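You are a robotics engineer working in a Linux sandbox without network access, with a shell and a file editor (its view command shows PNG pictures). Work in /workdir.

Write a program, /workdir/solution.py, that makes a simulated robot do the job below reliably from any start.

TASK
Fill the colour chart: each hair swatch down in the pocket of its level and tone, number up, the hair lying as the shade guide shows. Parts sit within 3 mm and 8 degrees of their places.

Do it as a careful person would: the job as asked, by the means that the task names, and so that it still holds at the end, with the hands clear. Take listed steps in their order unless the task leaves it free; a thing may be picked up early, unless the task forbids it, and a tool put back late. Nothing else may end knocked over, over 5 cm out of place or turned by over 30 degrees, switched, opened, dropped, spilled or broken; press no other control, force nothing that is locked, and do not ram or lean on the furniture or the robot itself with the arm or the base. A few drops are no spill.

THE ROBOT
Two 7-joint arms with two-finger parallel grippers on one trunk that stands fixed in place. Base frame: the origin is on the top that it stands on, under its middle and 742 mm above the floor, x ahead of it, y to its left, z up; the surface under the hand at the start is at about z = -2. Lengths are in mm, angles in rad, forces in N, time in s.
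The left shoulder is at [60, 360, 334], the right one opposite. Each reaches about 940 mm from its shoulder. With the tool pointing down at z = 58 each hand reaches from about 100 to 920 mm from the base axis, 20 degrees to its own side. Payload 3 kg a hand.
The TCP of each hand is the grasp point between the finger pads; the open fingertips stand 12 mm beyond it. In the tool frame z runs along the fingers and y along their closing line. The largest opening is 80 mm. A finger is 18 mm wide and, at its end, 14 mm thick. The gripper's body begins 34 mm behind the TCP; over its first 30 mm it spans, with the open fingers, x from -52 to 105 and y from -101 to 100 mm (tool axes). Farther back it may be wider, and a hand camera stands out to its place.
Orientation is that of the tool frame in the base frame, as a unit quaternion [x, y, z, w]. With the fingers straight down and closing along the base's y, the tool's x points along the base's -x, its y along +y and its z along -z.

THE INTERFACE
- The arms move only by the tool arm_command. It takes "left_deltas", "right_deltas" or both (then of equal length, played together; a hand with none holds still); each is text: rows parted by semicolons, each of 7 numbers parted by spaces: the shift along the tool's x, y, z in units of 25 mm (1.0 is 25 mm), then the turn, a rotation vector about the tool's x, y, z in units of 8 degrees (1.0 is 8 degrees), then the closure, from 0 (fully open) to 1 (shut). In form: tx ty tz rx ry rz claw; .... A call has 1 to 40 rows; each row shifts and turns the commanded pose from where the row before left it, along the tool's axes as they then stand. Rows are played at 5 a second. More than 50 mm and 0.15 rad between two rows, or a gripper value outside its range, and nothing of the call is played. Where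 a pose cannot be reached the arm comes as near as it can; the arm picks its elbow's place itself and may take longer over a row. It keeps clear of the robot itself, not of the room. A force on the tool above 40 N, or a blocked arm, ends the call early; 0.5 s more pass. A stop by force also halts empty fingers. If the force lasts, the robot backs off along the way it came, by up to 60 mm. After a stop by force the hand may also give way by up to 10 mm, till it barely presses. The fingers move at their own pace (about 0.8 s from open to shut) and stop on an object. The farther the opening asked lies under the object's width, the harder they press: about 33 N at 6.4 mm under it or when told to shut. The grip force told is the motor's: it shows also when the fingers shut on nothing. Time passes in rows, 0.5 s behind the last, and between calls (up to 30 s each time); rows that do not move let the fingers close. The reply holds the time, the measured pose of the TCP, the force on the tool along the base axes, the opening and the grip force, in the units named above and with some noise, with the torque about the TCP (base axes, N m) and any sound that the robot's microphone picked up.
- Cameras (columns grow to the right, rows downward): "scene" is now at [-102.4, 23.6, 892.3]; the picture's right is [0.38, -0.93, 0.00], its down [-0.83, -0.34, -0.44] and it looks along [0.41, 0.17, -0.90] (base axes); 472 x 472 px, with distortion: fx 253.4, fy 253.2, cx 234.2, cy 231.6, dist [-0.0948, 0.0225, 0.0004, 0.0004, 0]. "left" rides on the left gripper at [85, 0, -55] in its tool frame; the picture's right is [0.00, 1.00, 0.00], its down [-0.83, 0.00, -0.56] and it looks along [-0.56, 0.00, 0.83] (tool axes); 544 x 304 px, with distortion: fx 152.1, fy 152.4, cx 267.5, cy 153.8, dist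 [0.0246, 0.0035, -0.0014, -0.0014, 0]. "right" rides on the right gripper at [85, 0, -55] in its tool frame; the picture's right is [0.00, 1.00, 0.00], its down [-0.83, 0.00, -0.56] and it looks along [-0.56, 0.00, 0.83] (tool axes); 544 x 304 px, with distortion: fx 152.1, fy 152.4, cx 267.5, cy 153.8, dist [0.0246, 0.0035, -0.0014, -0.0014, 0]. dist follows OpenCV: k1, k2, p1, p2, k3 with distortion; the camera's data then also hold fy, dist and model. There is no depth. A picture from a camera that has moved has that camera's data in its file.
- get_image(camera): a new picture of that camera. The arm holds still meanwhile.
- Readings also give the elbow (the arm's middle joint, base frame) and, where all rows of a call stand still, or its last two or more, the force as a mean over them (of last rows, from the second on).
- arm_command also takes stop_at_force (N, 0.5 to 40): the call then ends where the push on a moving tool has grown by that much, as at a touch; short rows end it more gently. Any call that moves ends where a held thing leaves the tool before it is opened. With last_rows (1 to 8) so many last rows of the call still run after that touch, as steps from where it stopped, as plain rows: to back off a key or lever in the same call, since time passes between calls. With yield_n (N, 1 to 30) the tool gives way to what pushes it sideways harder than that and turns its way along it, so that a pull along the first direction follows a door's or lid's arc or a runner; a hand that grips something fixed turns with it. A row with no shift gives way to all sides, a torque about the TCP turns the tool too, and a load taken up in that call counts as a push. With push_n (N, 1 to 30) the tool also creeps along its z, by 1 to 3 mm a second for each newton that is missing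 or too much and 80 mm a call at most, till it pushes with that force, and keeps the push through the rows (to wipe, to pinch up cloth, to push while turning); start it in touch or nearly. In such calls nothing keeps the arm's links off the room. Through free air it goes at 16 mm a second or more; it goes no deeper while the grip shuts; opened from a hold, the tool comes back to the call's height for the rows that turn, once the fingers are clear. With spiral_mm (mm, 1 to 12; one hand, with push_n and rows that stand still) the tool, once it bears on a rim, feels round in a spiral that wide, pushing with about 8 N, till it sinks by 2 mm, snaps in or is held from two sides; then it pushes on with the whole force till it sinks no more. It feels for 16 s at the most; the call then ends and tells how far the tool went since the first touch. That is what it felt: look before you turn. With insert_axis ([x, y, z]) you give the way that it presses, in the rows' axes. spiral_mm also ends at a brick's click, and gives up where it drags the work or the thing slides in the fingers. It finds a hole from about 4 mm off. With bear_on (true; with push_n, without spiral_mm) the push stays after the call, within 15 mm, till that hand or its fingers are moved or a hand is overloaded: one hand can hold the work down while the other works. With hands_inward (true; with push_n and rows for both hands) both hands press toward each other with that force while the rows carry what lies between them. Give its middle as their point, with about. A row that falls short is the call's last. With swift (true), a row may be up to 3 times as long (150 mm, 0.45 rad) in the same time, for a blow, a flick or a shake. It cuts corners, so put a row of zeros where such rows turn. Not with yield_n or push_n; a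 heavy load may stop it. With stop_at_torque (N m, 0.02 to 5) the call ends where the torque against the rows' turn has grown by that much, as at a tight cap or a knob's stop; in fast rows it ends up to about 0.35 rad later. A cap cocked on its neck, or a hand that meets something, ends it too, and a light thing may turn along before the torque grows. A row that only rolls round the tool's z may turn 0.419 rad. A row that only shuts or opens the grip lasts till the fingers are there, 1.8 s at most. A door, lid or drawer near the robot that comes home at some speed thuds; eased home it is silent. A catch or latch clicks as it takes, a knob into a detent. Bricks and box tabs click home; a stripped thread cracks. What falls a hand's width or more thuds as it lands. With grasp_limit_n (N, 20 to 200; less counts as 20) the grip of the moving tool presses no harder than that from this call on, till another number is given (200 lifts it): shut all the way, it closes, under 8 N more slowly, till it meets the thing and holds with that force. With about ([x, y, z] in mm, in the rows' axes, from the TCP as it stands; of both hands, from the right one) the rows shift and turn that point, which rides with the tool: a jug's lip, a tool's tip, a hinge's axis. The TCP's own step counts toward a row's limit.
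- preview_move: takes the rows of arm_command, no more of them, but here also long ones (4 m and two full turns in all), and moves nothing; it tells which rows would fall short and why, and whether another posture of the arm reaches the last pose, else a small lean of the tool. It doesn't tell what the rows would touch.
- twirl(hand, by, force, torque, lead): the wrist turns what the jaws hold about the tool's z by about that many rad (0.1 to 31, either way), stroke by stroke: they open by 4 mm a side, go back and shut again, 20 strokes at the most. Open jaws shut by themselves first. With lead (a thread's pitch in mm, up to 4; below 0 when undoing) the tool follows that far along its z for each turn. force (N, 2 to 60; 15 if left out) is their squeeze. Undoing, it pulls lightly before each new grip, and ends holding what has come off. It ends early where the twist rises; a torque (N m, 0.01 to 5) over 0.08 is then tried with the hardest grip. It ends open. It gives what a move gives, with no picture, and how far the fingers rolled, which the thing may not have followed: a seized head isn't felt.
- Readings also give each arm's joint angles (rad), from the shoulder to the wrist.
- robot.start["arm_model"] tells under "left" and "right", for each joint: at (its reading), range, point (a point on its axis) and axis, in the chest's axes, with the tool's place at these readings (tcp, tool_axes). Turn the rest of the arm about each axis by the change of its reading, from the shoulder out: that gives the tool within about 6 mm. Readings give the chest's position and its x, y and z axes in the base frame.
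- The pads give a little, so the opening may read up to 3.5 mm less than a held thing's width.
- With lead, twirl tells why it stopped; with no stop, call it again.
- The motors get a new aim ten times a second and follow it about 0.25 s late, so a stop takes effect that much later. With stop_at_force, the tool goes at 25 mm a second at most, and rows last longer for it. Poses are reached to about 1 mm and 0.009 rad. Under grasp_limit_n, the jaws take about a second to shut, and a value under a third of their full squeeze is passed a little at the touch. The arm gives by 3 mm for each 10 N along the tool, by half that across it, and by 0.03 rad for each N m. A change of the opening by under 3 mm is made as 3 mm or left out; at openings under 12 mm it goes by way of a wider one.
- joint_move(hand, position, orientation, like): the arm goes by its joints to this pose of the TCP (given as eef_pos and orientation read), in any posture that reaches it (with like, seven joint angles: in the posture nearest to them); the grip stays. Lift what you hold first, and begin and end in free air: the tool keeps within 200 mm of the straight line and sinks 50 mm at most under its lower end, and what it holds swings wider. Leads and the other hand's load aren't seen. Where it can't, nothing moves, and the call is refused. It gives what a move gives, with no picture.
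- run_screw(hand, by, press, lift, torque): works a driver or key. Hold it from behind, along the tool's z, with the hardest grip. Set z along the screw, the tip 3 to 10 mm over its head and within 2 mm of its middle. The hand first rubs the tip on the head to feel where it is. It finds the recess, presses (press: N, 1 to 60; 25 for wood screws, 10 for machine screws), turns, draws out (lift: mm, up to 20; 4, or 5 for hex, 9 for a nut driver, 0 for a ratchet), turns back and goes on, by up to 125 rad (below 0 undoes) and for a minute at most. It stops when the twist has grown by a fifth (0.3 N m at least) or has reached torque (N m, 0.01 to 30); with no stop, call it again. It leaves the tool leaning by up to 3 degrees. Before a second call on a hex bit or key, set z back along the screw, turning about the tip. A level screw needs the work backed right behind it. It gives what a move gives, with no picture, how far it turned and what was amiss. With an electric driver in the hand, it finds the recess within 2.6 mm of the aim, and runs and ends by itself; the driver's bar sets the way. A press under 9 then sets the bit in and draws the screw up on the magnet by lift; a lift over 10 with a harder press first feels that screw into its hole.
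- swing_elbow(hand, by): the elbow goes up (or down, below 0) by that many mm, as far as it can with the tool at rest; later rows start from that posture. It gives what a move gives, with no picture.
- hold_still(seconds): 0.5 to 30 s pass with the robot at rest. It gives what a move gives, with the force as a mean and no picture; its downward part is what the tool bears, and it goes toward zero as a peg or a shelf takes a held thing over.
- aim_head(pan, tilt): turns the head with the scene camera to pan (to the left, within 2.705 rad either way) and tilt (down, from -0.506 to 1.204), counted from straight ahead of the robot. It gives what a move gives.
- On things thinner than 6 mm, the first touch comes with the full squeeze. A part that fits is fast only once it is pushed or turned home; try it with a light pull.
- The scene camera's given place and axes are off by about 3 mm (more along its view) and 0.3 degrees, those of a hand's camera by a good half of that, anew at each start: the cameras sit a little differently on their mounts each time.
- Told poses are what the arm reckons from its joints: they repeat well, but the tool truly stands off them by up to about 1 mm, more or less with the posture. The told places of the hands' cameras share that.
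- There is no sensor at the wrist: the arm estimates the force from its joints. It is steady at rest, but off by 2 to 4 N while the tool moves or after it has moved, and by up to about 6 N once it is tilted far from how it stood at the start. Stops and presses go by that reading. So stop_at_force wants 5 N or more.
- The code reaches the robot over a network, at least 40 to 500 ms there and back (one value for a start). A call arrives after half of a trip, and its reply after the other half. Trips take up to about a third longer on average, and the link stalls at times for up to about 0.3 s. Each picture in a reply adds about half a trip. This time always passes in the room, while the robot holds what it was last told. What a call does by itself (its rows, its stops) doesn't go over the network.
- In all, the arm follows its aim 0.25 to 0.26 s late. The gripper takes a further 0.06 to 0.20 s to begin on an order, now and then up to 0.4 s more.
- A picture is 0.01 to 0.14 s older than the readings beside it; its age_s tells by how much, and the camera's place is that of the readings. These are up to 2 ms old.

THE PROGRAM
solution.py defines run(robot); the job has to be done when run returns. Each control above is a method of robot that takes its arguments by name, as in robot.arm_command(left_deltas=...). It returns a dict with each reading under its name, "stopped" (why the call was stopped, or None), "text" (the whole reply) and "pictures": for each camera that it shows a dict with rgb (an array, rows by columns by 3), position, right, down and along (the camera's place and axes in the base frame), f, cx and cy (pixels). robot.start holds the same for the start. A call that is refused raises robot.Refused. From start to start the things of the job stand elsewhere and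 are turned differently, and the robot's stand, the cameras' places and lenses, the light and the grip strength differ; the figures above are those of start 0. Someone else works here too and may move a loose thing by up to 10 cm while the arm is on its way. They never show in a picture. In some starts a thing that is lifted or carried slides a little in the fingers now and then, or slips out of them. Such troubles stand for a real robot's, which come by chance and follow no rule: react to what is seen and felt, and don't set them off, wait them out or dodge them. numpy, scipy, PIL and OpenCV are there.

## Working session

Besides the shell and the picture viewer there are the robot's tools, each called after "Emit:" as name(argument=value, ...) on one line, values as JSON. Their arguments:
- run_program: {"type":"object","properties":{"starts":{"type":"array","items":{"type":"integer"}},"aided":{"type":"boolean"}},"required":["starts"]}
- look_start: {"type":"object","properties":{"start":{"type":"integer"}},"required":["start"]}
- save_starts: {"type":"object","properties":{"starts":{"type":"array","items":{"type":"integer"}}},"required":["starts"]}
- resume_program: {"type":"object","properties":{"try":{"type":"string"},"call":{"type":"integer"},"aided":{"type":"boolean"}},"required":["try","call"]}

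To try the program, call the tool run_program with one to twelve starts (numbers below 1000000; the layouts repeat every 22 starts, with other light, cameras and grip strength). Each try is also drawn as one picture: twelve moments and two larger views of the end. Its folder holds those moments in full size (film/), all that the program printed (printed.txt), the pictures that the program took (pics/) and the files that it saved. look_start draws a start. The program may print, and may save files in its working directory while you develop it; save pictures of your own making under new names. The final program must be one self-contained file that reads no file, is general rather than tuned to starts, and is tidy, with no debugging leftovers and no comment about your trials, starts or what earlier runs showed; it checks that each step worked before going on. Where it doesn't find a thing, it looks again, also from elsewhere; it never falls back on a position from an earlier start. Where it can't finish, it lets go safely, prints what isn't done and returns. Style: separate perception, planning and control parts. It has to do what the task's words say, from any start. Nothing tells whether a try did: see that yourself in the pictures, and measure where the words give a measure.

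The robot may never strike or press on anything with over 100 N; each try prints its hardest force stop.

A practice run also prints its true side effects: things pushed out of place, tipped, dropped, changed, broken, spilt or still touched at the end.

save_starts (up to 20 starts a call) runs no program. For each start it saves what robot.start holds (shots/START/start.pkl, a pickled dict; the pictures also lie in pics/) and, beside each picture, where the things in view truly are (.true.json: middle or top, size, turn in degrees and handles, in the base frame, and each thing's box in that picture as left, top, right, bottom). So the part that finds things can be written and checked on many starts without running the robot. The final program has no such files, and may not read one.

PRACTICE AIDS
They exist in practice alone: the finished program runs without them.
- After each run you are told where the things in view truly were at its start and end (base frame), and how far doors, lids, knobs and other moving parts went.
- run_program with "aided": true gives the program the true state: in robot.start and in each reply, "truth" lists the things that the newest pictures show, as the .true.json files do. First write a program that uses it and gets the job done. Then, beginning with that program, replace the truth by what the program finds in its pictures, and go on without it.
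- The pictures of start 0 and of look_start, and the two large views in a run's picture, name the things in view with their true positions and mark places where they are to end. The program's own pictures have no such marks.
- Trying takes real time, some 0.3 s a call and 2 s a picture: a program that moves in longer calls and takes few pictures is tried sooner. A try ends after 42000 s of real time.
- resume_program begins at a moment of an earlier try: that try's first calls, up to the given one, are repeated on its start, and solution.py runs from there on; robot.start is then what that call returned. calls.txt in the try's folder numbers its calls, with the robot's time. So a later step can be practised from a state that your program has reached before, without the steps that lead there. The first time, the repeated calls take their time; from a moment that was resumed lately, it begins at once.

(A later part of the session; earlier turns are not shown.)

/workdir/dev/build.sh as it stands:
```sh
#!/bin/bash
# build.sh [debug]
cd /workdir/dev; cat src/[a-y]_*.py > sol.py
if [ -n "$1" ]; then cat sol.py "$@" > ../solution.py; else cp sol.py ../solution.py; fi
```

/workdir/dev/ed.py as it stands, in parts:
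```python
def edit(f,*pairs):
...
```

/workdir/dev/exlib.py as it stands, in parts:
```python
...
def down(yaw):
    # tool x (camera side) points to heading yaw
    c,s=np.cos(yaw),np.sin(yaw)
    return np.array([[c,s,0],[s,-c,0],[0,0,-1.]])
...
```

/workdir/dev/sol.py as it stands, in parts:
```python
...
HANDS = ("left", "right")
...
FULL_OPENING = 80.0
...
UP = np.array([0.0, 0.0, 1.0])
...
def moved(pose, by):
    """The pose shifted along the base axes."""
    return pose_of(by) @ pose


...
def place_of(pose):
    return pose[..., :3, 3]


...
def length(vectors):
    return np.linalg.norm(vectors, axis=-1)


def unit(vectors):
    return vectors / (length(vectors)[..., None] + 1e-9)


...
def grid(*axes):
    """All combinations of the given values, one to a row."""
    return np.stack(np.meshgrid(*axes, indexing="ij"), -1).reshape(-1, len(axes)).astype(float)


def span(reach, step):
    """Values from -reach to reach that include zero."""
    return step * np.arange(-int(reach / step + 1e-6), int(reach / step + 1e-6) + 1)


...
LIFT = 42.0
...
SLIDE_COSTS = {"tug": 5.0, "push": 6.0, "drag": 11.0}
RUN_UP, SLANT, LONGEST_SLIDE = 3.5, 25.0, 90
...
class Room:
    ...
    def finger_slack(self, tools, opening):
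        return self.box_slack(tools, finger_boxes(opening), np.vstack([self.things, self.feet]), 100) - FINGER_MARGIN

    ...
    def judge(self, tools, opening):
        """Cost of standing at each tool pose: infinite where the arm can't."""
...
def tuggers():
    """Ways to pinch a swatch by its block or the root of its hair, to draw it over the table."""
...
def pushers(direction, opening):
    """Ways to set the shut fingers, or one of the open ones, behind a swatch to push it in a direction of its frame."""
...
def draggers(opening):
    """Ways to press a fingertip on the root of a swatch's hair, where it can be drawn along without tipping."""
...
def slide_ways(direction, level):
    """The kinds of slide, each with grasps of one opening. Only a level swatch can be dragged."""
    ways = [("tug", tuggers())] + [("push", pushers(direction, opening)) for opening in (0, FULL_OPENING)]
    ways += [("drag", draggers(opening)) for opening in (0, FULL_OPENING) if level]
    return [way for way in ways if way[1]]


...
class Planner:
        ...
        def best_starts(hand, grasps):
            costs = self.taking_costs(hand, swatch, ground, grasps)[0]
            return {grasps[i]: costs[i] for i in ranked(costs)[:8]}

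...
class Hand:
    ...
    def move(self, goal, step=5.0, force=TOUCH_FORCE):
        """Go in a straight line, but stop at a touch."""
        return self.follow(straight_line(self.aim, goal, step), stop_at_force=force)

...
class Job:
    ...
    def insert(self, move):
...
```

```bash
cd /workdir/dev; cat src/d_control.py src/e_job.py
```

```text
# ----------------------------------------------------------------------------
# Control
# ----------------------------------------------------------------------------

MOST_ROWS = 40
SHIFT_UNIT, TURN_UNIT = 25.0, np.radians(8)
TOUCH_FORCE = 8.0
SEATING_FORCE = 12.0
SEAT_TOLERANCE = 1.5
PAD_GIVE = 0.8
LIGHT_GRIP, FULL_GRIP = 20, 200
POSTURE_STEP, SWING_HEIGHT = 0.3, 120.0


class Setback(Exception):
    """A step didn't turn out as it should."""


class Hand:
    """One arm with its gripper and its camera."""

    def __init__(self, robot, name, readings):
        self.robot, self.name, self.readings = robot, name, readings
        self.aim = self.tool
        self.opening = FULL_OPENING
        self.mount, self.blur = np.eye(4), 0.8

    def reading(self, key):
        return np.array(self.readings[f"{self.name}_{key}"], float)

    @property
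    def tool(self):
        return pose_of(self.reading("eef_pos"), Rotation.from_quat(self.reading("orientation")).as_rotvec())

    @property
    def joints(self):
        return self.reading("joint angles")

    @property
    def width(self):
        return float(self.reading("gripper_width"))

    def look(self):
        view = View(self.robot.get_image(camera=self.name)["pictures"][self.name], self.mount, self.blur)
        view.hide_gripper(self.tool, self.width)
        return view

    def deltas(self, poses):
        rows = []
        for before, after in zip([self.aim, *poses], poses):
            way, turn = place_of(inverse(before) @ after), turn_between(before, after)
            row = (*way / SHIFT_UNIT, *turn / TURN_UNIT, 1 - self.opening / FULL_OPENING)
            rows.append(" ".join(f"{value:.5f}" for value in row))
        return {f"{self.name}_deltas": "; ".join(rows)}

    def can_follow(self, poses):
        some = np.unique(np.linspace(0, len(poses) - 1, MOST_ROWS).round().astype(int))
        return "fall short" not in self.robot.preview_move(**self.deltas(poses[some]))["text"]

    def follow(self, poses, **options):
        """Move through the poses, one to a row; tells whether nothing stopped the arm."""
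        for first in range(0, len(poses), MOST_ROWS):
            part = poses[first:first + MOST_ROWS]
            try:
                self.readings.update(self.robot.arm_command(**self.deltas(part), **options))
            except self.robot.Refused:
                return False
            if self.readings["stopped"] or "out of reach" in self.readings["text"]:
                self.aim = self.tool
                return False
            self.aim = part[-1]
        return True

    def travel(self, poses):
        """Follow a route through free air, where the measured pose also tells of the commanded one."""
        arrived = self.follow(poses)
        error = place_of(self.tool) - place_of(self.aim)
        self.aim = moved(self.aim, 0.6 * error) @ pose_of(turn=0.3 * turn_between(self.aim, self.tool))
        return arrived

    def move(self, goal, step=5.0, force=TOUCH_FORCE):
        """Go in a straight line, but stop at a touch."""
        return self.follow(straight_line(self.aim, goal, step), stop_at_force=force)

    def descend(self, goal, last, step=2.0):
        """Come straight down on a pose, in short rows over the last mm; tells whether nothing was met."""
        above = moved(goal, last * UP)
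        poses = np.vstack([straight_line(self.aim, above, 5), straight_line(above, goal, step)])
        return self.follow(poses, stop_at_force=TOUCH_FORCE)

    def reach_down(self, goal):
        """Come down beside a swatch; tells whether the fingers got there."""
        return self.descend(goal, BLOCK_HEIGHT) or self.height_over(goal) < 3

    def touch_down(self, goal, doubt):
        """Come down until something bears the tool; tells whether that was within the doubt of the goal's height."""
        touched = not self.descend(moved(goal, -(doubt + 3) * UP), 2 * doubt + 4, 1.5)
        return touched and abs(self.height_over(goal)) < doubt

    def height_over(self, pose):
        return self.tool[2, 3] - pose[2, 3]

    def seat(self, goal, grasp):
        """Lower the held block into its pocket, feeling for it if need be; tells whether it went in."""
        above = moved(goal, (RIM_HEIGHT + 2) * UP)
        if self.descend(above, 4):
            self.settle(above)
            self.move(moved(self.aim, -(self.height_over(goal) + 3) * UP), 1.6, SEATING_FORCE)
        tolerance = SEAT_TOLERANCE
        if tolerance < self.height_over(goal) < 2 * RIM_HEIGHT and self.holds(grasp):
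            self.press([self.aim] * 2, spiral_mm=4)
            if "it sank" in str(self.readings["stopped"]):
                tolerance = RIM_HEIGHT
        return self.height_over(goal) < tolerance and self.holds(grasp)

    def tug(self, way):
        """Pinch what lies between the fingers, draw it along the table and let go of it."""
        opening = self.opening
        self.grip(0, LIGHT_GRIP)
        self.move(moved(self.aim, way), 4.0, SEATING_FORCE)
        self.grip(opening)

    def push(self, way):
        """Push what lies before the fingers along the table and draw back from it."""
        ahead = RUN_UP * unit(way)
        self.move(moved(self.aim, way + ahead), 4.0)
        self.move(moved(self.aim, -ahead))

    def drag(self, way):
        """Press lightly on what the fingertip touches and take it along."""
        self.press([self.aim] * 3 + list(straight_line(self.aim, moved(self.aim, way), 4.0)))

    def press(self, poses, **options):
        self.follow(poses, push_n=TOUCH_FORCE, insert_axis=(-self.aim[2, :3]).tolist(), **options)
        self.aim = self.tool

    def holds(self, grasp):
        return abs(self.width + PAD_GIVE - grasp.width) < grasp.tolerance

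    def try_lifting(self):
        """Pull lightly on what is held; tells whether it comes along."""
        return self.move(moved(self.aim, 8 * UP), 2.0, SEATING_FORCE)

    def rise(self, height):
        return self.follow(straight_line(self.aim, moved(self.aim, height * UP), 12))

    def settle(self, goal):
        """Take out what is left between the measured pose and the goal."""
        for _ in range(3):
            error = place_of(goal) - place_of(self.tool)
            if length(error[:2]) < 0.35:
                break
            self.move(moved(self.aim, error))

    def grip(self, opening, limit=FULL_GRIP):
        self.opening = opening
        self.follow([self.aim], grasp_limit_n=limit)

    def take_posture(self, joints):
        """Swing the arm into a posture, in steps so small that the tool stays where it is.

        Where the arm can't follow them, the wide swing that is left is made only well above the table.
        """
        pose = {"position": self.reading("eef_pos").tolist(), "orientation": self.reading("orientation").tolist()}
        change = abs(self.joints - joints).max()
        steps = np.linspace(self.joints, joints, int(change / POSTURE_STEP) + 2)[1:] if change > 0.1 else ()
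        with contextlib.suppress(self.robot.Refused):
            for like in steps:
                if abs(self.joints - like).max() > 2.5 * POSTURE_STEP and self.tool[2, 3] < SWING_HEIGHT:
                    break
                self.readings.update(self.robot.joint_move(hand=self.name, like=like.tolist(), **pose))
                self.aim = self.tool
                if self.readings["stopped"]:
                    raise Setback("the arm was stopped while it changed its posture")

# ----------------------------------------------------------------------------
# The job
# ----------------------------------------------------------------------------

MOST_ROUNDS = 6
MOST_HANDLINGS = 16
CLOSE_LOOK, WIDE_LOOK = 65.0, 160.0
# A swatch on a front corner of an arm's plate doesn't stand out from afar.
PLATE_CORNERS = list(grid([150], (-450, -270, 270, 450), [0]))


class Job:
    """Finds the chart and the swatches and puts them in one by one, checking each step."""

    def __init__(self, robot):
        self.robot = robot
        readings = dict(robot.start)
        chest = pose_from_axes(readings["chest position"], readings["chest axes"])
        self.arms = {name: Arm(readings["arm_model"][name], chest) for name in HANDS}
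        self.hands = {name: Hand(robot, name, readings) for name in HANDS}
        self.scene = self.planner = None
        self.active = None
        self.held = None
        self.handlings = collections.Counter()

    # Getting about

    def go(self, name, goal, beyond=()):
        """Take a hand to a pose by a clear route, provided that it can go on to the poses beyond."""
        if self.active not in (None, name):
            self.park()
        hand = self.hands[name]
        room = self.planner.room(name, other_joints=self.hands[other_hand(name)].joints)
        ways = routes(room, hand.tool, hand.joints, goal, max(hand.width, hand.opening), self.held)
        for route, postures in itertools.islice(ways, 3):
            tools = np.array([*route, *beyond])
            postures = np.vstack([postures[:-1], room.arm.solve(tools[len(route) - 1:])[0]])
            self.mind_elbow(hand, room, tools, postures)
            if hand.can_follow(tools[1:]):
                break
        else:
            raise Setback("there is no clear way")
        self.active = name
        while len(tools) > len(beyond) + 1:
            count = np.clip(safe_stretch(room, hand.joints, tools, postures), 1, len(tools) - len(beyond) - 1)
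            if not hand.travel(tools[1:count + 1]):
                lost = self.held is not None and hand.width < 3
                raise Setback("the swatch has slipped out on the way" if lost else "the arm was stopped on its way")
            tools, postures = tools[count:], postures[count:]
            self.mind_elbow(hand, room, tools, postures)

    @staticmethod
    def mind_elbow(hand, room, tools, postures):
        if safe_stretch(room, hand.joints, tools, postures) < len(tools) - 1:
            hand.take_posture(postures[0])

    def park(self, name=None):
        """Bring a hand, by default the working one, to its rest."""
        name = name or self.active
        if name is not None:
            self.go(name, self.planner.rests[name])
            self.hands[name].take_posture(self.planner.rest_joints[name])
            self.active = None

    # Looking

    def picture(self, name):
        view = self.hands[name].look() if name in HANDS else View(self.robot.get_image(camera=name)["pictures"][name])
        view.hide_balls(POST_BALLS)
        for hand, arm in self.arms.items():
            view.hide_balls(np.vstack([arm.hull(self.hands[hand].joints) + (0, 0, 0, 10), arm.foot]))
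        return view

    def overviews(self):
        yield View(self.robot.start["pictures"]["scene"])
        for pan in (0.0, 0.5, -0.5):
            self.robot.aim_head(pan=pan, tilt=1.1)
            yield self.picture("scene")

    def take_in(self, view):
        """Find the table, the chart and its guide in an overview; tells whether they show."""
        pose = self.scene.chart.pose if self.scene else find_chart_outline(view)
        guide = None if pose is None else find_guide(view, Chart(pose))
        if guide is not None:
            chart = self.scene.chart if self.scene else Chart(pose)
            self.scene = Scene(find_table(view, chart), chart, guide)
            self.planner = Planner(self.arms, self.scene)
        return guide is not None

    def find_scene(self):
        for view in self.overviews():
            self.scene = None
            if self.take_in(view):
                for name in HANDS:
                    with contextlib.suppress(Setback):
                        self.park(name)
                if any([self.study_chart(name) for name in HANDS]) and self.take_in(view):
                    return
        raise Setback("the chart and its guide weren't found")

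    def study_chart(self, name):
        """Locate the chart exactly, read which pocket takes which shade and learn how this hand's camera sits."""
        hand, views = self.hands[name], []
        hand.mount = np.eye(4)
        first = Hand(self.robot, name, self.robot.start)
        hand.mount = find_camera_mount([View(self.robot.start["pictures"][name]), hand.look()], [first.tool, hand.tool])
        for tool in self.planner.chart_outlooks():
            with contextlib.suppress(Setback):
                self.go(name, tool)
                views.append(self.picture(name))
                chart = read_chart(views, self.scene.chart.pose)
                if chart is not None:
                    hand.blur = find_blur(views[-1], chart)
                    lean, chart.pose = find_camera_lean(views[-1], hand.tool, chart)
                    hand.mount = hand.mount @ lean
                    self.scene.chart = chart
                    return True
        return False

    def look_at(self, point, height=CLOSE_LOOK, earlier=()):
        """A picture of a place from nearby, if there is a way there, and the swatches whose numbers it shows."""
        point = np.r_[point[:2], self.scene.chart.floor([point]) + BLOCK_HEIGHT]
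        tools = {name: hand.tool for name, hand in self.hands.items()}
        for name, tool in self.planner.outlooks(point, height, tools, earlier):
            with contextlib.suppress(Setback):
                self.go(name, tool)
                view = self.picture(name)
                return view, self.scene.note(view, point, 170)
        return None, []

    def inspect(self, point):
        """While a swatch is lacking, look at a place from several sides, also for one that doesn't lie number up."""
        views = []
        for _ in range(4):
            if self.scene.lacking():
                views += filter(None, self.look_at(point, CLOSE_LOOK + 10, views)[:1])
        if self.scene.lacking() and len(views) > 2:
            self.scene.note_shape(views, point)

    def recheck(self, swatches):
        """Look at each of these swatches again, and forget those that aren't there."""
        while swatches:
            first, place = swatches[0], block_middle(swatches[0].pose)
            seen = self.look_at(place)[1] if first.shade else []
            if first not in seen:
                self.scene.forget(first)
                self.inspect(place)
            swatches = [swatch for swatch in swatches[1:] if swatch not in seen]

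    def follow_up(self, spots, look):
        """While swatches are lacking, look at the spots that no known one explains, the nearest first."""
        scene = self.scene
        while scene.lacking():
            spots = [spot for spot in spots if not scene.near(spot, 20)]
            if not spots:
                return
            here = place_of(self.hands[self.active].tool if self.active else scene.chart.pose)
            nearest = min(spots, key=lambda spot: length(spot - here))
            look(nearest)
            spots = [spot for spot in spots if length(spot - nearest) > 30]

    def search_near(self, point):
        """Look on the table round a place for lacking swatches; gives the wide picture, if one was taken."""
        view = self.look_at(point, WIDE_LOOK)[0] if self.scene.lacking() else None
        if view:
            for look, spots in itertools.product((self.look_at, self.inspect), self.scene.spots(view)):
                self.follow_up([spot for spot in spots if length(spot - point) < 250], look)
        return view

    def search(self):
        """Look for lacking swatches where something shows from afar, then on the chart, then where little shows."""
        scene = self.scene
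        with contextlib.suppress(Setback):
            self.park()
        views = [self.picture(name) for name in ("scene", *HANDS)]
        whole, partial = (sum(spots, []) for spots in zip(*map(scene.spots, views)))
        for spots, look in ((whole, self.look_at), (partial + PLATE_CORNERS, self.look_at), (whole, self.inspect)):
            self.follow_up(spots, look)
        on_chart = transform(scene.chart.pose, grid((-105, -22, 61), (-140, -66, 8, 82), [0]))
        tried = []
        for point in on_chart:
            if scene.lacking():
                tried.append(scene.least_seen(views, tried))
                views += filter(None, [self.search_near(tried[-1])])
                self.inspect(point)

    def trace(self, swatch, name):
        """See where a swatch that this hand has just moved has come to lie."""
        expected, swatch.sharpness = swatch.pose, 0.0
        seen = self.scene.note(self.picture(name), block_middle(expected), 30)
        if swatch not in seen or not swatch.lies_at(expected, 2.5, TILTED):
            self.recheck([swatch])
            self.search_near(block_middle(expected))

    # Handling

    def hover(self, move, beyond=()):
        """Stand over the swatch and see exactly where it lies."""
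        hand, swatch, planned = self.hands[move.hand], move.swatch, replace(move.swatch)
        hand.opening = move.grasp.opening
        tool = swatch.pose @ move.grasp.tool
        above, views = move.above(), []
        for stand in self.planner.stands_over(move) if swatch.shade else ():
            self.go(move.hand, stand, [above, tool, *beyond])
            view = self.picture(move.hand)
            if swatch in self.scene.note(view, place_of(swatch.pose), 30 if views else 120):
                views.append(view)
            elif legible(view, swatch.pose, 0.05):
                views = []
        if not views:
            views = [self.confirm(swatch)] if swatch.shade else []
            self.go(move.hand, above, [tool, *beyond])
        if views:
            swatch.pose = locate_number(views, swatch.shade, swatch.pose, 0 if swatch.level else LEANING)
        pose = levelled(swatch.pose) @ inverse(levelled(planned.pose)) @ planned.pose
        if swatch.shade != planned.shade or swatch.level < planned.level or not planned.lies_at(pose, 7, 0.15):
            raise Setback(f"{swatch} isn't as it was thought to be")
        swatch.pose = pose

    def confirm(self, swatch):
        """A picture that shows the swatch where it is believed to lie."""
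        view, seen = self.look_at(place_of(swatch.pose))
        if swatch not in seen:
            self.scene.forget(swatch)
            raise Setback(f"{swatch} isn't where it was thought to be")
        return view

    def reach_down(self, move):
        hand, swatch = self.hands[move.hand], move.swatch
        tool = swatch.pose @ move.grasp.tool
        if self.planner.room(move.hand, swatch).finger_slack(tool[None], hand.opening)[0] < -FINGER_MARGIN:
            raise Setback(f"there is no room for the fingers at {swatch}")
        if not hand.reach_down(tool):
            raise Setback(f"the fingers met something at {swatch}")

    def pick(self, move):
        hand, swatch = self.hands[move.hand], move.swatch
        self.reach_down(move)
        hand.grip(0, LIGHT_GRIP if move.grasp.turn else FULL_GRIP)
        tool = hand.tool
        if not (hand.holds(move.grasp) and (swatch.level or hand.try_lifting())):
            hand.grip(max(move.grasp.opening, min(hand.width + RELEASE_GAP, FULL_OPENING)))
            raise Setback(f"the fingers missed {swatch}")
        self.held = squeezed(inverse(tool) @ swatch.pose, move.grasp)
        self.scene.forget(swatch)
        hand.rise(LIFT - hand.height_over(tool))
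        self.check_hold(move)

    def check_hold(self, move):
        if not self.hands[move.hand].holds(move.grasp):
            raise Setback(f"{move.swatch} has slipped")

    def release(self, move, pose, opening, height):
        """Let go of the held swatch, which is then to lie at the pose, rise clear of it and look."""
        hand, swatch = self.hands[move.hand], move.swatch
        hand.grip(opening)
        self.held, swatch.pose = None, pose
        self.scene.swatches.append(swatch)
        hand.rise(height)
        self.trace(swatch, move.hand)

    def insert(self, move):
        scene, hand, shade = self.scene, self.hands[move.hand], move.swatch.shade
        self.hover(move)
        if scene.seated(move.swatch):
            return
        self.pick(move)
        height = LIFT - BOARD_HEIGHT
        for _ in range(2):
            tool = move.target @ inverse(self.held)
            self.go(move.hand, moved(tool, height * UP), [tool])
            self.check_hold(move)
            view = self.picture(move.hand)
            self.held = find_held(view, hand.tool, self.held, shade)
            view.hide_swatch(hand.tool @ self.held)
            pocket = locate_pocket(view, scene.chart, shade, scene.filled())
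            if hand.seat(pocket @ inverse(self.held), move.grasp):
                self.release(move, pocket, BLOCK_WIDTH + RELEASE_GAP, height)
                break
            hand.rise(height)
            self.check_hold(move)
        if shade not in scene.filled():
            raise Setback(f"{move.swatch} didn't go into its pocket")
        # Swatches whose numbers don't show share one count, which begins anew with each filled pocket.
        self.handlings[None] = 0

    def relay(self, move):
        self.hover(move)
        self.pick(move)
        self.lay_down(move)

    def lay_down(self, move):
        hand, tool = self.hands[move.hand], move.target @ inverse(self.held)
        self.go(move.hand, moved(tool, LIFT * UP), [tool])
        hand.touch_down(tool, 4 if move.swatch.level else 10)
        self.release(move, move.target, max(move.grasp.opening, hand.width + RELEASE_GAP), LIFT)

    def slide(self, move):
        hand, swatch = self.hands[move.hand], move.swatch
        way = place_of(move.target) - place_of(swatch.pose)
        self.hover(move, [move.target @ move.grasp.tool])
        start = swatch.pose
        if move.kind != "drag":
            self.reach_down(move)
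        elif not hand.touch_down(start @ move.grasp.tool, 4):
            raise Setback(f"the finger missed {swatch}")
        before = place_of(hand.tool)
        {"tug": hand.tug, "push": hand.push, "drag": hand.drag}[move.kind](way)
        swatch.pose = moved(start, (place_of(hand.tool) - before) * (1, 1, 0))
        hand.rise(LIFT)
        self.trace(swatch, move.hand)
        if any(other.lies_at(start, 15, 0.3) for other in self.scene.swatches):
            raise Setback(f"{swatch} hardly moved")

    def recover(self, move):
        """After a setback: get clear, lay down what is still held, and see how things lie where it happened."""
        scene, hand = self.scene, self.hands[move.hand]
        hand.rise(max(0, scene.chart.table + FINGERTIP + LIFT - hand.aim[2, 3]))
        place = block_middle(move.swatch.pose if self.held is None else hand.tool @ self.held)
        if self.held is None or hand.width > 3:
            self.planner.note_failure(move)
        if self.held is not None:
            self.empty_hand(move, place)
        self.recheck(scene.near(place, 30))
        self.inspect(place)
        self.search_near(place)

    def empty_hand(self, move, place):
        hand = self.hands[move.hand]
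        if hand.width > 3:
            for way in self.planner.lay_downs(move.hand, move.swatch, move.grasp, place)[:30:3]:
                with contextlib.suppress(Setback):
                    if self.held is not None and hand.width > 3:
                        self.lay_down(way)
        self.let_go()

    def let_go(self):
        """Set down right here whatever is still held."""
        if self.held is not None and self.hands[self.active].width > 3:
            hand = self.hands[self.active]
            hand.move(moved(hand.aim, (self.scene.chart.table + FINGERTIP - hand.aim[2, 3]) * UP), 2.5)
            hand.grip(min(hand.width + RELEASE_GAP, FULL_OPENING))
            hand.rise(LIFT)
        self.held = None

    # The whole

    def survey(self):
        """Bring what is known up to date."""
        self.recheck(list(self.scene.swatches))
        if self.scene.lacking():
            self.search()

    def work_off(self):
        """Handle the swatches for as long as there is a way to and none gets lost."""
        scene = self.scene
        lacking = scene.lacking()
        while scene.lacking() <= lacking:
            self.recheck(scene.doubles())
            swatches = [swatch for swatch in scene.swatches if self.handlings[swatch.shade] < MOST_HANDLINGS]
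            move = self.planner.next_move(swatches, self.active)
            if move.kind is None:
                return
            self.handlings[move.swatch.shade] += 1
            try:
                {"insert": self.insert, "relay": self.relay}.get(move.kind, self.slide)(move)
            except Setback as setback:
                print(f"Setback: {setback}.")
                self.recover(move)

    def fill_chart(self):
        self.find_scene()
        self.survey()
        for _ in range(MOST_ROUNDS):
            if self.undone():
                self.work_off()
                self.survey()

    def undone(self):
        return [shade for shade in SHADES if not self.scene or shade not in self.scene.filled()]


def run(robot):
    job = Job(robot)
    for step in (job.fill_chart, job.let_go, job.park):
        try:
            step()
        except Exception as trouble:  # Whatever happens, the hand still lets go and clears away.
            print(f"Stopped: {trouble!r}.")
    print(f"Not in their pockets: {', '.join(job.undone())}." if job.undone() else "All swatches are in their pockets.")
```

```bash
cd /workdir/dev; cat ed.py; cat > /tmp/e1.py <<'EOF'
import sys; sys.path.insert(0,'/workdir/dev')
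from ed import edit
edit('c',
'''RUN_UP, SLANT, LONGEST_SLIDE = 3.5, 25.0, 90''', '''RUN_UP, LONGEST_SLIDE = 3.5, 90''',
'''LIFT = 42.0''', '''LIFT, LOW_HOVER = 42.0, 16.0''',
'''SLIDE_COSTS = {"tug": 5.0, "push": 6.0, "drag": 11.0}''', '''TUG_COST, PUSH_COST, DRAG_COST, CROSSWISE_COST = 5.0, 6.0, 11.0, 3.0''',
'''    target: np.ndarray = None

    def above(self):
        """The tool's pose before it comes down. For a drag it comes in slantwise, from over the free lane."""
        aside = SLANT * unit(place_of(self.target) - place_of(self.swatch.pose)) if self.kind == "drag" else 0
        return moved(self.swatch.pose @ self.grasp.tool, LIFT * UP + aside)
''', '''    target: np.ndarray = None
''',
'''0.5 * (opening > 0) - point[1] / 20))''', '''0.5 * (opening > 0) + (point[1] / 22) ** 4))''',
'''    """The kinds of slide, each with grasps of one opening. Only a level swatch can be dragged."""
    ways = [("tug", tuggers())] + [("push", pushers(direction, opening)) for opening in (0, FULL_OPENING)]
    ways += [("drag", draggers(opening)) for opening in (0, FULL_OPENING) if level]
    return [way for way in ways if way[1]]
''', '''    """The kinds of slide, each with its cost and with grasps of one opening.

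    Only a level swatch can be dragged, and best along its length.
    """
    drag_cost = DRAG_COST + CROSSWISE_COST * abs(np.cos(direction))
    ways = [("tug", TUG_COST, tuggers())]
    ways += [("push", PUSH_COST, pushers(direction, opening)) for opening in (0, FULL_OPENING)]
    ways += [("drag", drag_cost, draggers(opening)) for opening in (0, FULL_OPENING) if level]
    return [way for way in ways if way[2]]
''',
'''            for (kind, grasps), hand in itertools.product(slide_ways(direction, swatch.level), HANDS):
                starts = cost + SLIDE_COSTS[kind] < best.cost and best_starts(hand, tuple(grasps))
''', '''            for (kind, effort, grasps), hand in itertools.product(slide_ways(direction, swatch.level), HANDS):
                starts = cost + effort < best.cost and best_starts(hand, tuple(grasps))
''',
'''total = cost + SLIDE_COSTS[kind] + 0.7''', '''total = cost + effort + 0.7''',
'''    def stands_over(self, move):
        """Where to look from before taking a swatch: the camera over it if there is room, then the fingers."""
        hover = move.above()
''', '''    def above(self, move):
        """The tool's pose before it comes down. Drags are made in tight spots: they start low and to the roomy side."""
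        tool, opening = move.swatch.pose @ move.grasp.tool, move.grasp.opening
        if move.kind != "drag":
            return moved(tool, LIFT * UP)
        room, poses = self.room(move.hand, move.swatch), moved(tool, grid(span(8, 4), span(8, 4), [LOW_HOVER]))
        return poses[(room.judge(poses, opening) - room.finger_slack(poses, opening) / 3).argmin()]

    def stands_over(self, move):
        """Where to look from before taking a swatch: the camera over it if there is room, then the fingers."""
        hover = self.above(move)
''')
edit('e', 'above, views = move.above(), []', 'above, views = self.planner.above(move), []')
EOF
python /tmp/e1.py; grep -n "SLIDE_COSTS\|SLANT\|\.above(" src/*.py *.py | grep -v "^sol.py"; ./build.sh; python lint.py; cat mkres.py; cat dbg.py
```

```text
def edit(f,*pairs):
    p='/workdir/dev/src/'+[n for n in __import__('os').listdir('/workdir/dev/src') if n.startswith(f+'_')][0] if len(f)==1 else f
    s=open(p).read()
    for a,b in zip(pairs[::2],pairs[1::2]):
        if isinstance(a,tuple):
            assert s.count(a[0])==1,(s.count(a[0]),a[0]);i=s.index(a[0]);j=s.index(a[1],i+1) if a[1] else len(s);s=s[:i]+b+s[j:]
        else:
            assert s.count(a)==1,(s.count(a),a);s=s.replace(a,b)
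    open(p,'w').write(s)
src/c_planning.py:670:        hover = self.above(move)
src/e_job.py:202:        above, views = self.planner.above(move), []
unused def run
long lines 0 of 2289
# mkres.py RUN LAYOUT LACKING_SHADE [extra.py] -> res.py : scene of an earlier try, for resume_program
from rp2 import *
import pickle,base64
r=Replay(sys.argv[1],int(sys.argv[2]));st=load(int(sys.argv[2]))
M={}
for h in HANDS:
    ns=[n for n in r.N[3:12] if n.endswith(h)]
    vs=[r.V('000_'+h),r.V(ns[0])];m=find_camera_mount(vs,[tool_of(v) for v in vs])
    for n in ns:
        v=r.V(n,mount=m,blur=r.B[h]);t=tool_of(r.V(n));v.hide_gripper(t,80);c=read_chart([v],r.ch.pose)
        if c: lean,cp=find_camera_lean(v,t,c);M[h]=(m@lean).tolist();break
D=dict(model=st['arm_model'],chart=cp.tolist(),guide=r.sc.guide.tolist(),table=(r.sc.table.pose.tolist(),r.sc.table.half.tolist()),M=M,B={k:float(v) for k,v in r.B.items()},but=sys.argv[3])
open('res.py','w').write('''
RES=%r
_init=Job.__init__
def _i(s,robot):
    st=dict(robot.hold_still(seconds=0.5));st['arm_model']=RES['model'];robot.start=st;_init(s,robot)
Job.__init__=_i
def _fs2(s):
    ch=Chart(np.array(RES['chart']));s.scene=Scene(Table(*map(np.array,RES['table'])),ch,np.array(RES['guide']));s.planner=Planner(s.arms,s.scene)
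    for h in HANDS: s.hands[h].mount=np.array(RES['M'][h]);s.hands[h].blur=RES['B'][h];s.hands[h].opening=s.hands[h].width
    s.scene.swatches=[Swatch(ch.pocket(x),np.eye(16)[i]-1) for i,x in enumerate(SHADES) if x not in RES['but'].split(',')]
Job.find_scene=_fs2
'''%D)
print({h:place_of(np.array(M[h])) for h in M},place_of(cp))


# ---- debug wrapper ----
import time, pickle, traceback
np.set_printoptions(suppress=True,precision=2,linewidth=220)
LOG=[];DBG={'truth':[]}
def _p(*a): print('%6.1f'%DBG['job'].hands['left'].readings['clock'],*a)
def _pp(P): return '%s %.1f'%(place_of(P).round(1),np.degrees(yaw_of(P)))+(' tilt %.0f'%np.degrees(tilt_of(P)) if tilt_of(P)>.02 else '')
def _wrap(cls,name,after=None,before=None):
    f=getattr(cls,name)
    def g(self,*a,**k):
        if before: before(self,*a,**k)
        r=f(self,*a,**k)
        if after: after(self,r,*a,**k)
        return r
    setattr(cls,name,g)
class _R:
    def __init__(s,r): s.r=r;s.start=r.start;s.Refused=r.Refused;s.n=0
    def __getattr__(s,k):
        f=getattr(s.r,k)
        def g(**a):
            r=f(**a);s.n+=1
            if k=='get_image':
                DBG['truth']=r.get('truth',[]);c=a['camera'];j=DBG['job'];h=j.hands.get(c)
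                LOG.append(dict(n=s.n,cam=c,truth=DBG['truth'],tool=h and h.tool,width=h and h.width,mount=h and h.mount,blur=h and h.blur,phase=DBG.get('phase'),chart=j.scene and j.scene.chart.pose,guide=j.scene and j.scene.guide,notes=[]))
            if k=='preview_move' and 'short' in r['text']: _p('   PREVIEW',r['text'][:170],'...',r['text'][-130:])
            if k=='arm_command' and (r['stopped'] or 'out of reach' in r['text']):
                h=[x for x in HANDS if x+'_deltas' in a][0];_p('   STOP #%d'%s.n,(r['stopped'] or r['text'][r['text'].index('out of reach'):])[:130],r[h+'_eef_pos'],r[h+'_ft_force'],r[h+'_gripper_width'])
            if 'spiral_mm' in a: _p('   SPIRAL',[x[-22:] for x in r['text'].split('\n') if 'first touch' in x])
            if k=='joint_move': _p('   posture',a['hand'],np.array(a['position']),DBG['job'].hands[a['hand']].joints[2],'->',r[a['hand']+'_joint angles'][2],round(a['like'][2],2),r['stopped'] or '')
            return r
        return g
def _move(self,m):
    DBG['phase']=m.kind;_p('#%d'%self.robot.n,m.kind.upper(),m.swatch.shade,m.hand,'cost %.1f'%m.cost,_pp(m.swatch.pose),'h%d p%d'%(np.degrees(heading_and_lean(m.grasp.tool)[0]).round(),np.degrees(np.arcsin(m.grasp.tool[2,0])).round()),'' if m.kind=='insert' else 'op%d turn%d '%(m.grasp.opening,np.degrees(m.grasp.turn))+_pp(m.target))
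for _k in ('insert','relay','slide'): _wrap(Job,_k,before=_move)
_wrap(Job,'look_at',before=lambda s,p,h=0,e=():(DBG.update(phase='look'),_p('#%d'%s.robot.n,'look',p.round(),h,len(e) or '')))
_wrap(Job,'search',before=lambda s:_p('SEARCH',s.scene.lacking()),after=lambda s,r:_p('search done',s.scene.lacking(),len(s.scene.swatches)))
_wrap(Job,'study_chart',lambda s,r,n:_p('chart',n,r,_pp(s.scene.chart.pose),s.scene.chart.levels,s.scene.chart.tones,'blur %.1f'%s.hands[n].blur,'mount',place_of(s.hands[n].mount),np.degrees(turn_between(np.eye(4),s.hands[n].mount))))
_wrap(Job,'find_scene',lambda s,r:_p('guide',_pp(s.scene.guide@shift(0,96.5)),[(t['centre'],t['yaw']) for l in LOG for t in l['truth'] if t['name']!='hair swatch'][:1]))
_wrap(Hand,'seat',lambda s,r,g,*a:_p('   seat',r,(place_of(s.tool)-place_of(g))@g[:3,:3],'F',s.reading('ft_force'),s.width))
_fn=find_numbers
def find_numbers(view,*a):
    t=time.time();R=_fn(view,*a);LOG[-1]['notes']+=[('read',r.pose,r.scores,r.sharpness) for r in R]
    _p('   read',' '.join('%s(%.2f/%.1f/%.1f)'%(r.shade,r.scores.max(),r.sharpness,-np.sort(r.evidence)[-2]) for r in R),'%.1fs'%(time.time()-t));return R
_fh=find_held
def find_held(view,tool,held,shade,*a):
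    P=tool@held;F=refine(P,(.5,3,3,.15,.01,.02),number_clues([view],shade));r=_fh(view,tool,held,shade,*a);LOG[-1]['notes'].append(('held',held,shade,r))
    _p('   held',place_of(inverse(P)@F),np.degrees(turn_between(P,F)),clue_scores(number_clues([view],shade),P),clue_scores(number_clues([view],shade),F),'' if r is held else 'LOST' if r is None else ('SLID',place_of(inverse(held)@r),np.degrees(turn_between(held,r))));return r
_fs=find_shape
def find_shape(*a):
    r=_fs(*a);_p('   SHAPE',None if r is None else _pp(r));LOG[-1]['notes'].append(('shape',r));return r
_wrap(Hand,'grip',lambda s,r,o,*a:o or _p('   grip',s.width))
_lp=locate_pocket
def locate_pocket(view,chart,shade,filled):
    r=_lp(view,chart,shade,filled);LOG[-1]['notes'].append(('pocket',r,shade,set(filled)));_p('   pocket',place_of(inverse(chart.pocket(shade))@r));return r
_wrap(Job,'__init__',lambda s,r,*a:DBG.update(job=s))
_run=run
def run(robot):
    t=time.process_time()
    try: _run(_R(robot))
    except Exception: print(traceback.format_exc())
    pickle.dump(LOG,open('log.pkl','wb'));print('cpu %.0f'%(time.process_time()-t),'pics',len(LOG));None
_wrap(Job,'trace',lambda s,r,*a:[_p('   TRUE',[(t['centre'],t['yaw'],t['tilt']) for t in T]) for T in [[t for t in DBG['truth'] if t['name']=='hair swatch' and t['tilt']>2]] if T])
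```

```bash
cd /workdir/dev; python mkres.py 035_start2440 20 8.1; ./build.sh dbg.py res.py
```

```text
{'left': array([ 0.85, -0.  ,  0.64]), 'right': array([ 0.41, -0.22, -2.18])} [342.99 -63.68  -6.14]
```

Emit:
resume_program(try="035_start2440", call=553)

```text
start 2440: the program ran to its end; ended at 1188 s after 108 calls; force stops 0; side effects: none; picture: runs/041_start2440/film.png
truly, at the start (base frame, mm): hair swatch middle [485.0, -15.0, 2.0], turned -143.0 degrees; hair swatch middle [411.0, -235.0, 2.0], turned 66.0 degrees; hair swatch middle [62.0, 247.0, 2.0], turned -71.0 degrees; hair swatch middle [157.0, -232.0, 2.0], turned 110.0 degrees; hair swatch middle [216.0, 143.0, 2.0], turned -20.0 degrees; hair swatch middle [349.0, -376.0, 2.0], turned 83.0 degrees; hair swatch middle [489.0, -460.0, 2.0], turned 163.0 degrees; hair swatch middle [378.0, 205.0, 2.0], turned -175.0 degrees; hair swatch middle [209.0, 319.0, 2.0], turned 78.0 degrees; hair swatch middle [143.0, 246.0, 2.0], turned 127.0 degrees; hair swatch middle [362.0, -302.0, 2.0], turned 97.0 degrees; hair swatch middle [92.0, 71.0, 2.0], turned -63.0 degrees; hair swatch middle [308.0, -443.0, 2.0], turned -81.0 degrees; hair swatch middle [358.0, 328.0, 2.0], turned 118.0 degrees; hair swatch middle [506.0, -221.0, 2.0], turned 107.0 degrees; hair swatch middle [430.0, 137.0, 2.0], turned 81.0 degrees
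truly, at the end (base frame, mm): hair swatch middle [414.0, 19.0, 12.0], turned -80.0 degrees; hair swatch middle [421.0, -26.0, 12.0], turned -81.0 degrees; hair swatch middle [430.0, -71.0, 12.0], turned -80.0 degrees; hair swatch middle [438.0, -117.0, 12.0], turned -80.0 degrees; hair swatch middle [345.0, 8.0, 12.0], turned -81.0 degrees; hair swatch middle [354.0, -38.0, 12.0], turned -80.0 degrees; hair swatch middle [362.0, -84.0, 12.0], turned -81.0 degrees; hair swatch middle [370.0, -128.0, 12.0], turned -80.0 degrees; hair swatch middle [277.0, -5.0, 12.0], turned -81.0 degrees; hair swatch middle [285.0, -50.0, 12.0], turned -80.0 degrees; hair swatch middle [293.0, -96.0, 12.0], turned -79.0 degrees; hair swatch middle [301.0, -140.0, 12.0], turned -80.0 degrees; hair swatch middle [209.0, -17.0, 12.0], turned -80.0 degrees; hair swatch middle [217.0, -63.0, 12.0], turned -80.0 degrees; hair swatch middle [225.0, -108.0, 12.0], turned -81.0 degrees; hair swatch middle [233.0, -153.0, 12.0], turned -80.0 degrees
    posture right [ 300.8 -231.3  374.4] 0.154 -> -0.002 -0.02 
1064.6    read 8.1(0.99/1.8/3.0) 1.2s
1064.6 search done 0 16
1064.6 #42 DRAG 8.1 left cost 19.7 [ 81.1 253.7  -6.7] -71.1 h150 p52 op80 turn0 [169.4 236.4  -6.7] -71.1
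1079.8    posture right [ 368.  -391.4  493.4] -0.267 -> -0.129 -0.13 
1081.0    posture right [ 368.  -391.4  493.4] -0.129 -> -0.005 0.0 
1089.0    read 8.1(0.95/1.3/0.9) 1.1s
1089.0    STOP #50 stopped in row 10 (left hand): the force on the tool changed by as much as was asked; the commanded pose now lies on the row's lin [106.7, 233.0, 21.6] [1.1, 1.9, 1.2] 79.4
1100.2    read 8.1(0.98/1.1/0.9) 0.5s
1100.2 #53 look [164. 236.   3.] 0 
1103.7    read 8.1(0.99/1.3/1.1) 1.4s
1103.7 #56 RELAY 8.1 right cost 5.4 [165.1 235.4  -6.5] -66.1 h0 p-12 op32 turn0 [197.5 192.1  -6.1] -90.0
1120.6    read 8.1(0.95/1.1/0.5) 0.6s
1125.8    grip 14.8
1128.9    STOP #67 stopped in row 16 (right hand): the force on the tool changed by as much as was asked; the commanded pose now lies on the row's li [198.0, 191.1, 20.6] [-0.9, 0.7, -0.6] 14.8
1135.2    read 8.1(0.97/1.1/0.6) 0.2s
1135.2 #70 look [197. 190.   4.] 0 
1137.1    read 8.1(0.97/1.4/1.1) 0.7s
1137.1 #73 INSERT 8.1 right cost 0.0 [196.7 191.3  -6.2] -90.1 h-90 p0 
1141.8    read 8.1(0.99/2.4/4.1) 1.1s
1144.6    read 8.1(0.98/1.2/1.1) 0.4s
1149.9    grip 19.4
1154.5    held [-0.55 -0.99  0.36] [-1.81  0.3  -0.52] [0.83] [0.96] 
1154.5    pocket [-1.12 -0.37  0.76]
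1159.7    seat True [-0.71 -0.29  0.64] F [-3.3 -1.6  9.2] 19.4
1162.8    read 8.1(0.98/1.3/1.1) 0.3s
1162.8 #90 look [433.  22.  13.] 0 
1165.5    read 8.1(0.99/1.5/2.0) 6.1(0.99/1.7/2.8) 10.1(0.98/1.3/1.2) 4.1(0.99/1.9/6.8) 1.9s
1165.5 #93 look [365.  10.  13.] 0 
1169.3    read 8.1(0.97/1.0/0.5) 6.1(0.98/1.1/0.6) 4.1(0.99/1.1/1.8) 6.3(0.99/1.7/2.5) 8.3(0.98/1.5/1.8) 10.3(0.98/1.3/1.5) 4.3(0.99/1.9/6.5) 2.3s
1169.3 #96 look [297.  -2.  12.] 0 
1173.5    read 8.3(0.96/1.0/0.3) 6.4(0.99/1.7/2.7) 6.3(0.98/1.1/0.8) 8.4(0.98/1.5/1.7) 4.3(0.98/1.2/1.7) 4.4(0.99/1.9/7.9) 10.4(0.99/1.3/2.2) 1.9s
1173.5 #99 look [229. -13.  12.] 0 
1177.3    read 8.4(0.97/1.0/0.4) 6.4(0.98/1.1/0.5) 6.6(0.99/1.7/2.5) 4.4(0.99/1.1/2.2) 8.6(0.99/1.5/1.9) 4.6(0.99/1.9/6.1) 10.6(0.98/1.3/1.3) 2.0s
1183.0    posture right [ 355.5 -319.   417.8] -0.361 -> -0.166 -0.18 
1184.3    posture right [ 355.5 -319.   417.8] -0.166 -> 0.007 -0.0 
1186.7    posture right [ 368.1 -391.8  493.7] -0.117 -> -0.014 0.0 
All swatches are in their pockets.
cpu 48 pics 25
```

```bash
cd /workdir/dev; python mkres.py 035_start2437 17 10.1; ./build.sh dbg.py res.py
```

```text
{'left': array([ 0.32,  2.  , -5.44]), 'right': array([0.96, 0.74, 1.24])} [337.11 -53.84  -2.61]
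```

Emit:
resume_program(try="035_start2437", call=430)

```text
start 2437: the program ran to its end; ended at 1006 s after 150 calls; force stops 0; side effects: none; picture: runs/042_start2437/film.png
truly, at the start (base frame, mm): hair swatch middle [353.0, -209.0, 5.0], turned -172.0 degrees; hair swatch middle [383.0, -314.0, 5.0], turned 5.0 degrees; hair swatch middle [347.0, 173.0, 5.0], turned 97.0 degrees; hair swatch middle [492.0, -6.0, 5.0], turned -167.0 degrees; hair swatch middle [373.0, 369.0, 5.0], turned 156.0 degrees; hair swatch middle [225.0, -322.0, 5.0], turned 116.0 degrees; hair swatch middle [461.0, -218.0, 5.0], turned 105.0 degrees; hair swatch middle [94.0, -137.0, 5.0], turned -107.0 degrees; hair swatch middle [476.0, 169.0, 5.0], turned -83.0 degrees; hair swatch middle [312.0, 249.0, 5.0], turned 142.0 degrees; hair swatch middle [392.0, -452.0, 5.0], turned -16.0 degrees; hair swatch middle [397.0, 265.0, 5.0], turned 122.0 degrees; hair swatch middle [254.0, -250.0, 5.0], turned -3.0 degrees; hair swatch middle [482.0, 279.0, 5.0], turned -6.0 degrees; hair swatch middle [331.0, -407.0, 5.0], turned -17.0 degrees; hair swatch middle [128.0, 223.0, 5.0], turned -61.0 degrees
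truly, at the end (base frame, mm): hair swatch middle [419.0, 16.0, 15.0], turned -89.0 degrees; hair swatch middle [421.0, -29.0, 15.0], turned -89.0 degrees; hair swatch middle [422.0, -75.0, 15.0], turned -89.0 degrees; hair swatch middle [422.0, -121.0, 15.0], turned -89.0 degrees; hair swatch middle [350.0, 15.0, 15.0], turned -89.0 degrees; hair swatch middle [351.0, -31.0, 15.0], turned -89.0 degrees; hair swatch middle [352.0, -77.0, 15.0], turned -89.0 degrees; hair swatch middle [353.0, -122.0, 15.0], turned -89.0 degrees; hair swatch middle [281.0, 13.0, 15.0], turned -89.0 degrees; hair swatch middle [282.0, -33.0, 15.0], turned -89.0 degrees; hair swatch middle [283.0, -79.0, 15.0], turned -89.0 degrees; hair swatch middle [284.0, -124.0, 15.0], turned -89.0 degrees; hair swatch middle [212.0, 13.0, 15.0], turned -89.0 degrees; hair swatch middle [213.0, -34.0, 15.0], turned -89.0 degrees; hair swatch middle [215.0, -80.0, 15.0], turned -89.0 degrees; hair swatch middle [215.0, -125.0, 15.0], turned -89.0 degrees
4) 6.1(0.99/1.9/3.4) 2.4s
 894.2 #86 look [482. -22.  -3.] 75.0 
 898.2    read 8.3(0.96/1.0/0.5) 6.3(0.97/1.3/1.2) 8.1(0.97/1.4/1.1) 4.3(0.98/1.5/3.8) 6.1(0.99/1.8/2.8) 4.1(0.99/2.2/8.1) 2.4s
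 898.2 #89 look [482. -22.  -3.] 75.0 1
 904.4    read 10.3(0.95/1.0/0.2) 6.3(0.94/0.9/0.4) 6.1(0.98/1.4/1.4) 8.1(0.98/1.5/2.0) 4.1(0.98/1.3/2.2) 1.8s
 904.4 #92 look [482. -22.  -3.] 75.0 2
 911.0    read 8.1(0.95/1.0/0.6) 8.3(0.94/1.1/0.4) 6.1(0.98/1.4/1.4) 4.1(0.99/1.8/6.3) 4.3(0.99/2.1/6.8) 6.3(0.97/1.5/1.3) 2.2s
 911.0 #95 look [482. -22.  -3.] 75.0 3
 917.2    read 4.1(0.96/1.0/0.7) 0.5s
 917.2    SHAPE [484.6 -25.3   7.3] -171.5 tilt 92
 917.2 search done 0 16
 917.2 #98 RELAY None right cost 10.1 [484.6 -25.3   7.3] -171.5 tilt 92 h-1 p78 op68 turn58 [391.2 136.2   6. ] -134.9 tilt 34
 928.7    posture left [369.1 390.6 495.1] 0.229 -> 0.115 0.11 
 929.9    posture left [369.1 390.6 495.1] 0.115 -> 0.0 -0.0 
 940.1    grip 55.7
 946.3    STOP #111 stopped in row 23 (right hand): the force on the tool changed by as much as was asked; the commanded pose now lies on the row's li [380.3, 154.0, 11.5] [2.3, -2.7, 0.3] 55.7
 954.0    read 10.1(0.97/1.9/3.3) 0.3s
 954.0 #114 INSERT 10.1 right cost 0.1 [391.5 137.7  -1.9] -136.3 h-90 p0 
 958.5    read 4.3(0.96/1.4/2.5) 10.1(0.99/2.9/5.9) 1.4s
 961.6    read 10.1(0.98/1.5/1.7) 0.4s
 967.1    grip 19.1
 971.8    held [-0.5  -1.14  0.05] [-2.15  0.03 -1.15] [0.75] [0.95] 
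 971.8    pocket [-1.12 -0.29  0.45]
 979.1    seat True [-0.44 -0.36  0.74] F [ 0.5 -2.6  7.4] 19.1
 981.8    read 10.1(0.95/1.6/1.5) 0.4s
 981.8 #134 look [439.  17.  16.] 0 
 984.6    read 6.1(0.99/2.1/3.7) 8.1(0.98/1.9/3.4) 4.1(0.99/2.3/7.6) 10.1(0.98/1.8/3.7) 2.1s
 984.6 #137 look [369.  16.  17.] 0 
 988.5    read 4.1(0.97/1.4/2.4) 8.1(0.96/1.2/0.8) 6.1(0.97/1.3/0.9) 10.1(0.93/1.1/0.5) 6.3(0.98/2.1/3.4) 8.3(0.98/1.9/3.5) 4.3(0.99/2.3/6.9) 10.3(0.98/1.8/3.5) 2.7s
 988.5 #140 look [300.  14.  16.] 0 
 993.0    read 8.3(0.96/1.2/0.9) 10.3(0.96/1.1/0.6) 6.3(0.97/1.3/0.9) 6.4(0.99/2.1/3.7) 4.3(0.98/1.4/2.5) 8.4(0.99/1.9/3.7) 4.4(0.99/2.3/8.2) 10.4(0.98/1.8/5.0) 2.5s
 993.0 #143 look [231.  13.  16.] 0 
 997.4    read 8.4(0.97/1.2/0.9) 6.4(0.97/1.3/1.0) 4.4(0.98/1.4/2.7) 10.4(0.96/1.2/1.0) 8.6(0.98/1.9/3.1) 6.6(0.98/2.1/3.6) 10.6(0.98/1.8/3.2) 4.6(0.99/2.3/6.4) 2.3s
1004.0    posture right [ 370.2 -392.6  492.6] -0.244 -> -0.12 -0.12 
1005.1    posture right [ 370.2 -392.6  492.6] -0.12 -> -0.005 0.0 
All swatches are in their pockets.
cpu 96 pics 37
```

```bash
cd /workdir/dev; ./build.sh; nproc; cat t_plan.py; export OMP_NUM_THREADS=1; time (seq 0 21 | xargs -P $(nproc) -I{} sh -c 'python t_plan.py {} > /tmp/tp_{}.txt 2>&1'); grep -l "STUCK\|Error" /tmp/tp_*.txt; for i in 14 15 20; do cat /tmp/tp_$i.txt | cut -c1-300 | tail -8; done
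```

```text
2
from common import load,truth,pickle
from sol import *
import time,sys
np.set_printoptions(suppress=True,precision=2,linewidth=200)
rng=np.random.default_rng(0);S=pickle.load(open('scenes.pkl','rb'));n=collections.Counter()
def desc(g): 
    h,l=heading_and_lean(g.tool);return 'h%d pitch %d'%(round(np.degrees(h)),round(np.degrees(np.arcsin(g.tool[2,0]))))
for i in map(int,sys.argv[1:]):
    s=load(i);c,g,o=S[i];ch=Chart(c);chest=pose_of(s['chest position']);t0=time.time()
    arms={h:Arm(s['arm_model'][h],chest) for h in HANDS};sc=Scene(Table(*o),ch,g);pl=Planner(arms,sc)
    P=[level_pose(*t['centre'][:2],c[2,3],np.radians(t['yaw']))@shift(0,20) for t in truth(i) if t['name']=='hair swatch']
    perm=np.random.default_rng(i).permutation(16)
    sc.swatches=[Swatch(p,np.eye(16)[k]) for p,k in zip(P,perm)]
    tools={h:pose_of(s[h+'_eef_pos'],Rotation.from_quat(s[h+'_orientation']).as_rotvec()) for h in HANDS};J={h:np.array(s[h+'_joint angles']) for h in HANDS};rows=[0]
    def go(h,goal,op,sw=None,held=None):
        t=time.time();r=next(routes(pl.room(h,sw,J[other_hand(h)]),tools[h],J[h],goal,op,held),None)
        if r is None or time.time()-t>2: print('    ROUTE',r is not None,h,place_of(tools[h]),place_of(goal),'%.1fs'%(time.time()-t))
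        if r is not None:
            r,q=r;rows[0]+=len(r);n['elbow']+=safe_stretch(pl.room(h,sw,J[other_hand(h)]),J[h],r,q)<len(r)-1
            for a,b in zip(r,r[1:]): assert length(turn_between(a,b))<.149
            if held is not None and r[:,2,3].max()>c[2,3]+90: print('    high carry',r[:,2,3].max().round())
        tools[h]=goal;J[h]=arms[h].solve(goal[None])[0][0]
    for h in HANDS: go(h,pl.rests[h],80)
    for sw in sc.swatches:
        if not pl.outlooks(place_of(sw.pose)+18*UP,65,tools): print('no outlook',place_of(sw.pose))
    act=None
    for k in range(28):
        if not sc.loose():break
        m=pl.next_move(sc.swatches,act);n[m.kind]+=1
        if m.kind is None: print('   STUCK',[(place_of(w.pose).round(),np.degrees(yaw_of(w.pose)).round()) for w in sc.loose()]);break
        if m.cost>EASY or m.kind!='insert': print('  ',m.kind,m.hand,'%.1f'%m.cost,place_of(m.swatch.pose)[:2].round(),np.degrees(yaw_of(m.swatch.pose)).round(),desc(m.grasp),m.grasp.opening,'y%d z%d'%tuple(m.grasp.tool[1:3,3]),(place_of(m.target)-place_of(m.swatch.pose))[:2].round(),'INTR'*int(pl.room(m.hand).intrusion((m.swatch.pose@m.grasp.tool)[None])[0]>0))
        if act and act!=m.hand: go(act,pl.rests[act],32)
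        act=m.hand;go(act,moved(m.swatch.pose@m.grasp.tool,LIFT*UP),32)
        goal=moved(m.target@m.grasp.tool,(LIFT-10*(m.kind=='insert'))*UP)
        if m.kind in('push','drag','tug'): tools[act]=goal;J[act]=arms[act].solve(goal[None])[0][0]
        else: go(act,goal,20,m.swatch,inverse(m.grasp.tool))
        m.swatch.pose=m.target
        for _ in range(20*(m.kind=='push')):
            P=m.target@level_pose(*rng.normal(0,6,2)-(0,10),0,rng.normal(0,.5))@shift(y=10)
            if pl.room(act,m.swatch).ground_slack(P[None])[0]>0: m.swatch.pose=P;break
    print('L',i,'moves',k,'rows',rows,'%.0fs'%(time.time()-t0),flush=True)
print(n)
Still running in the background as job /tmp/bash_jobs.1000/e835e73243cf (pid 12591).
```

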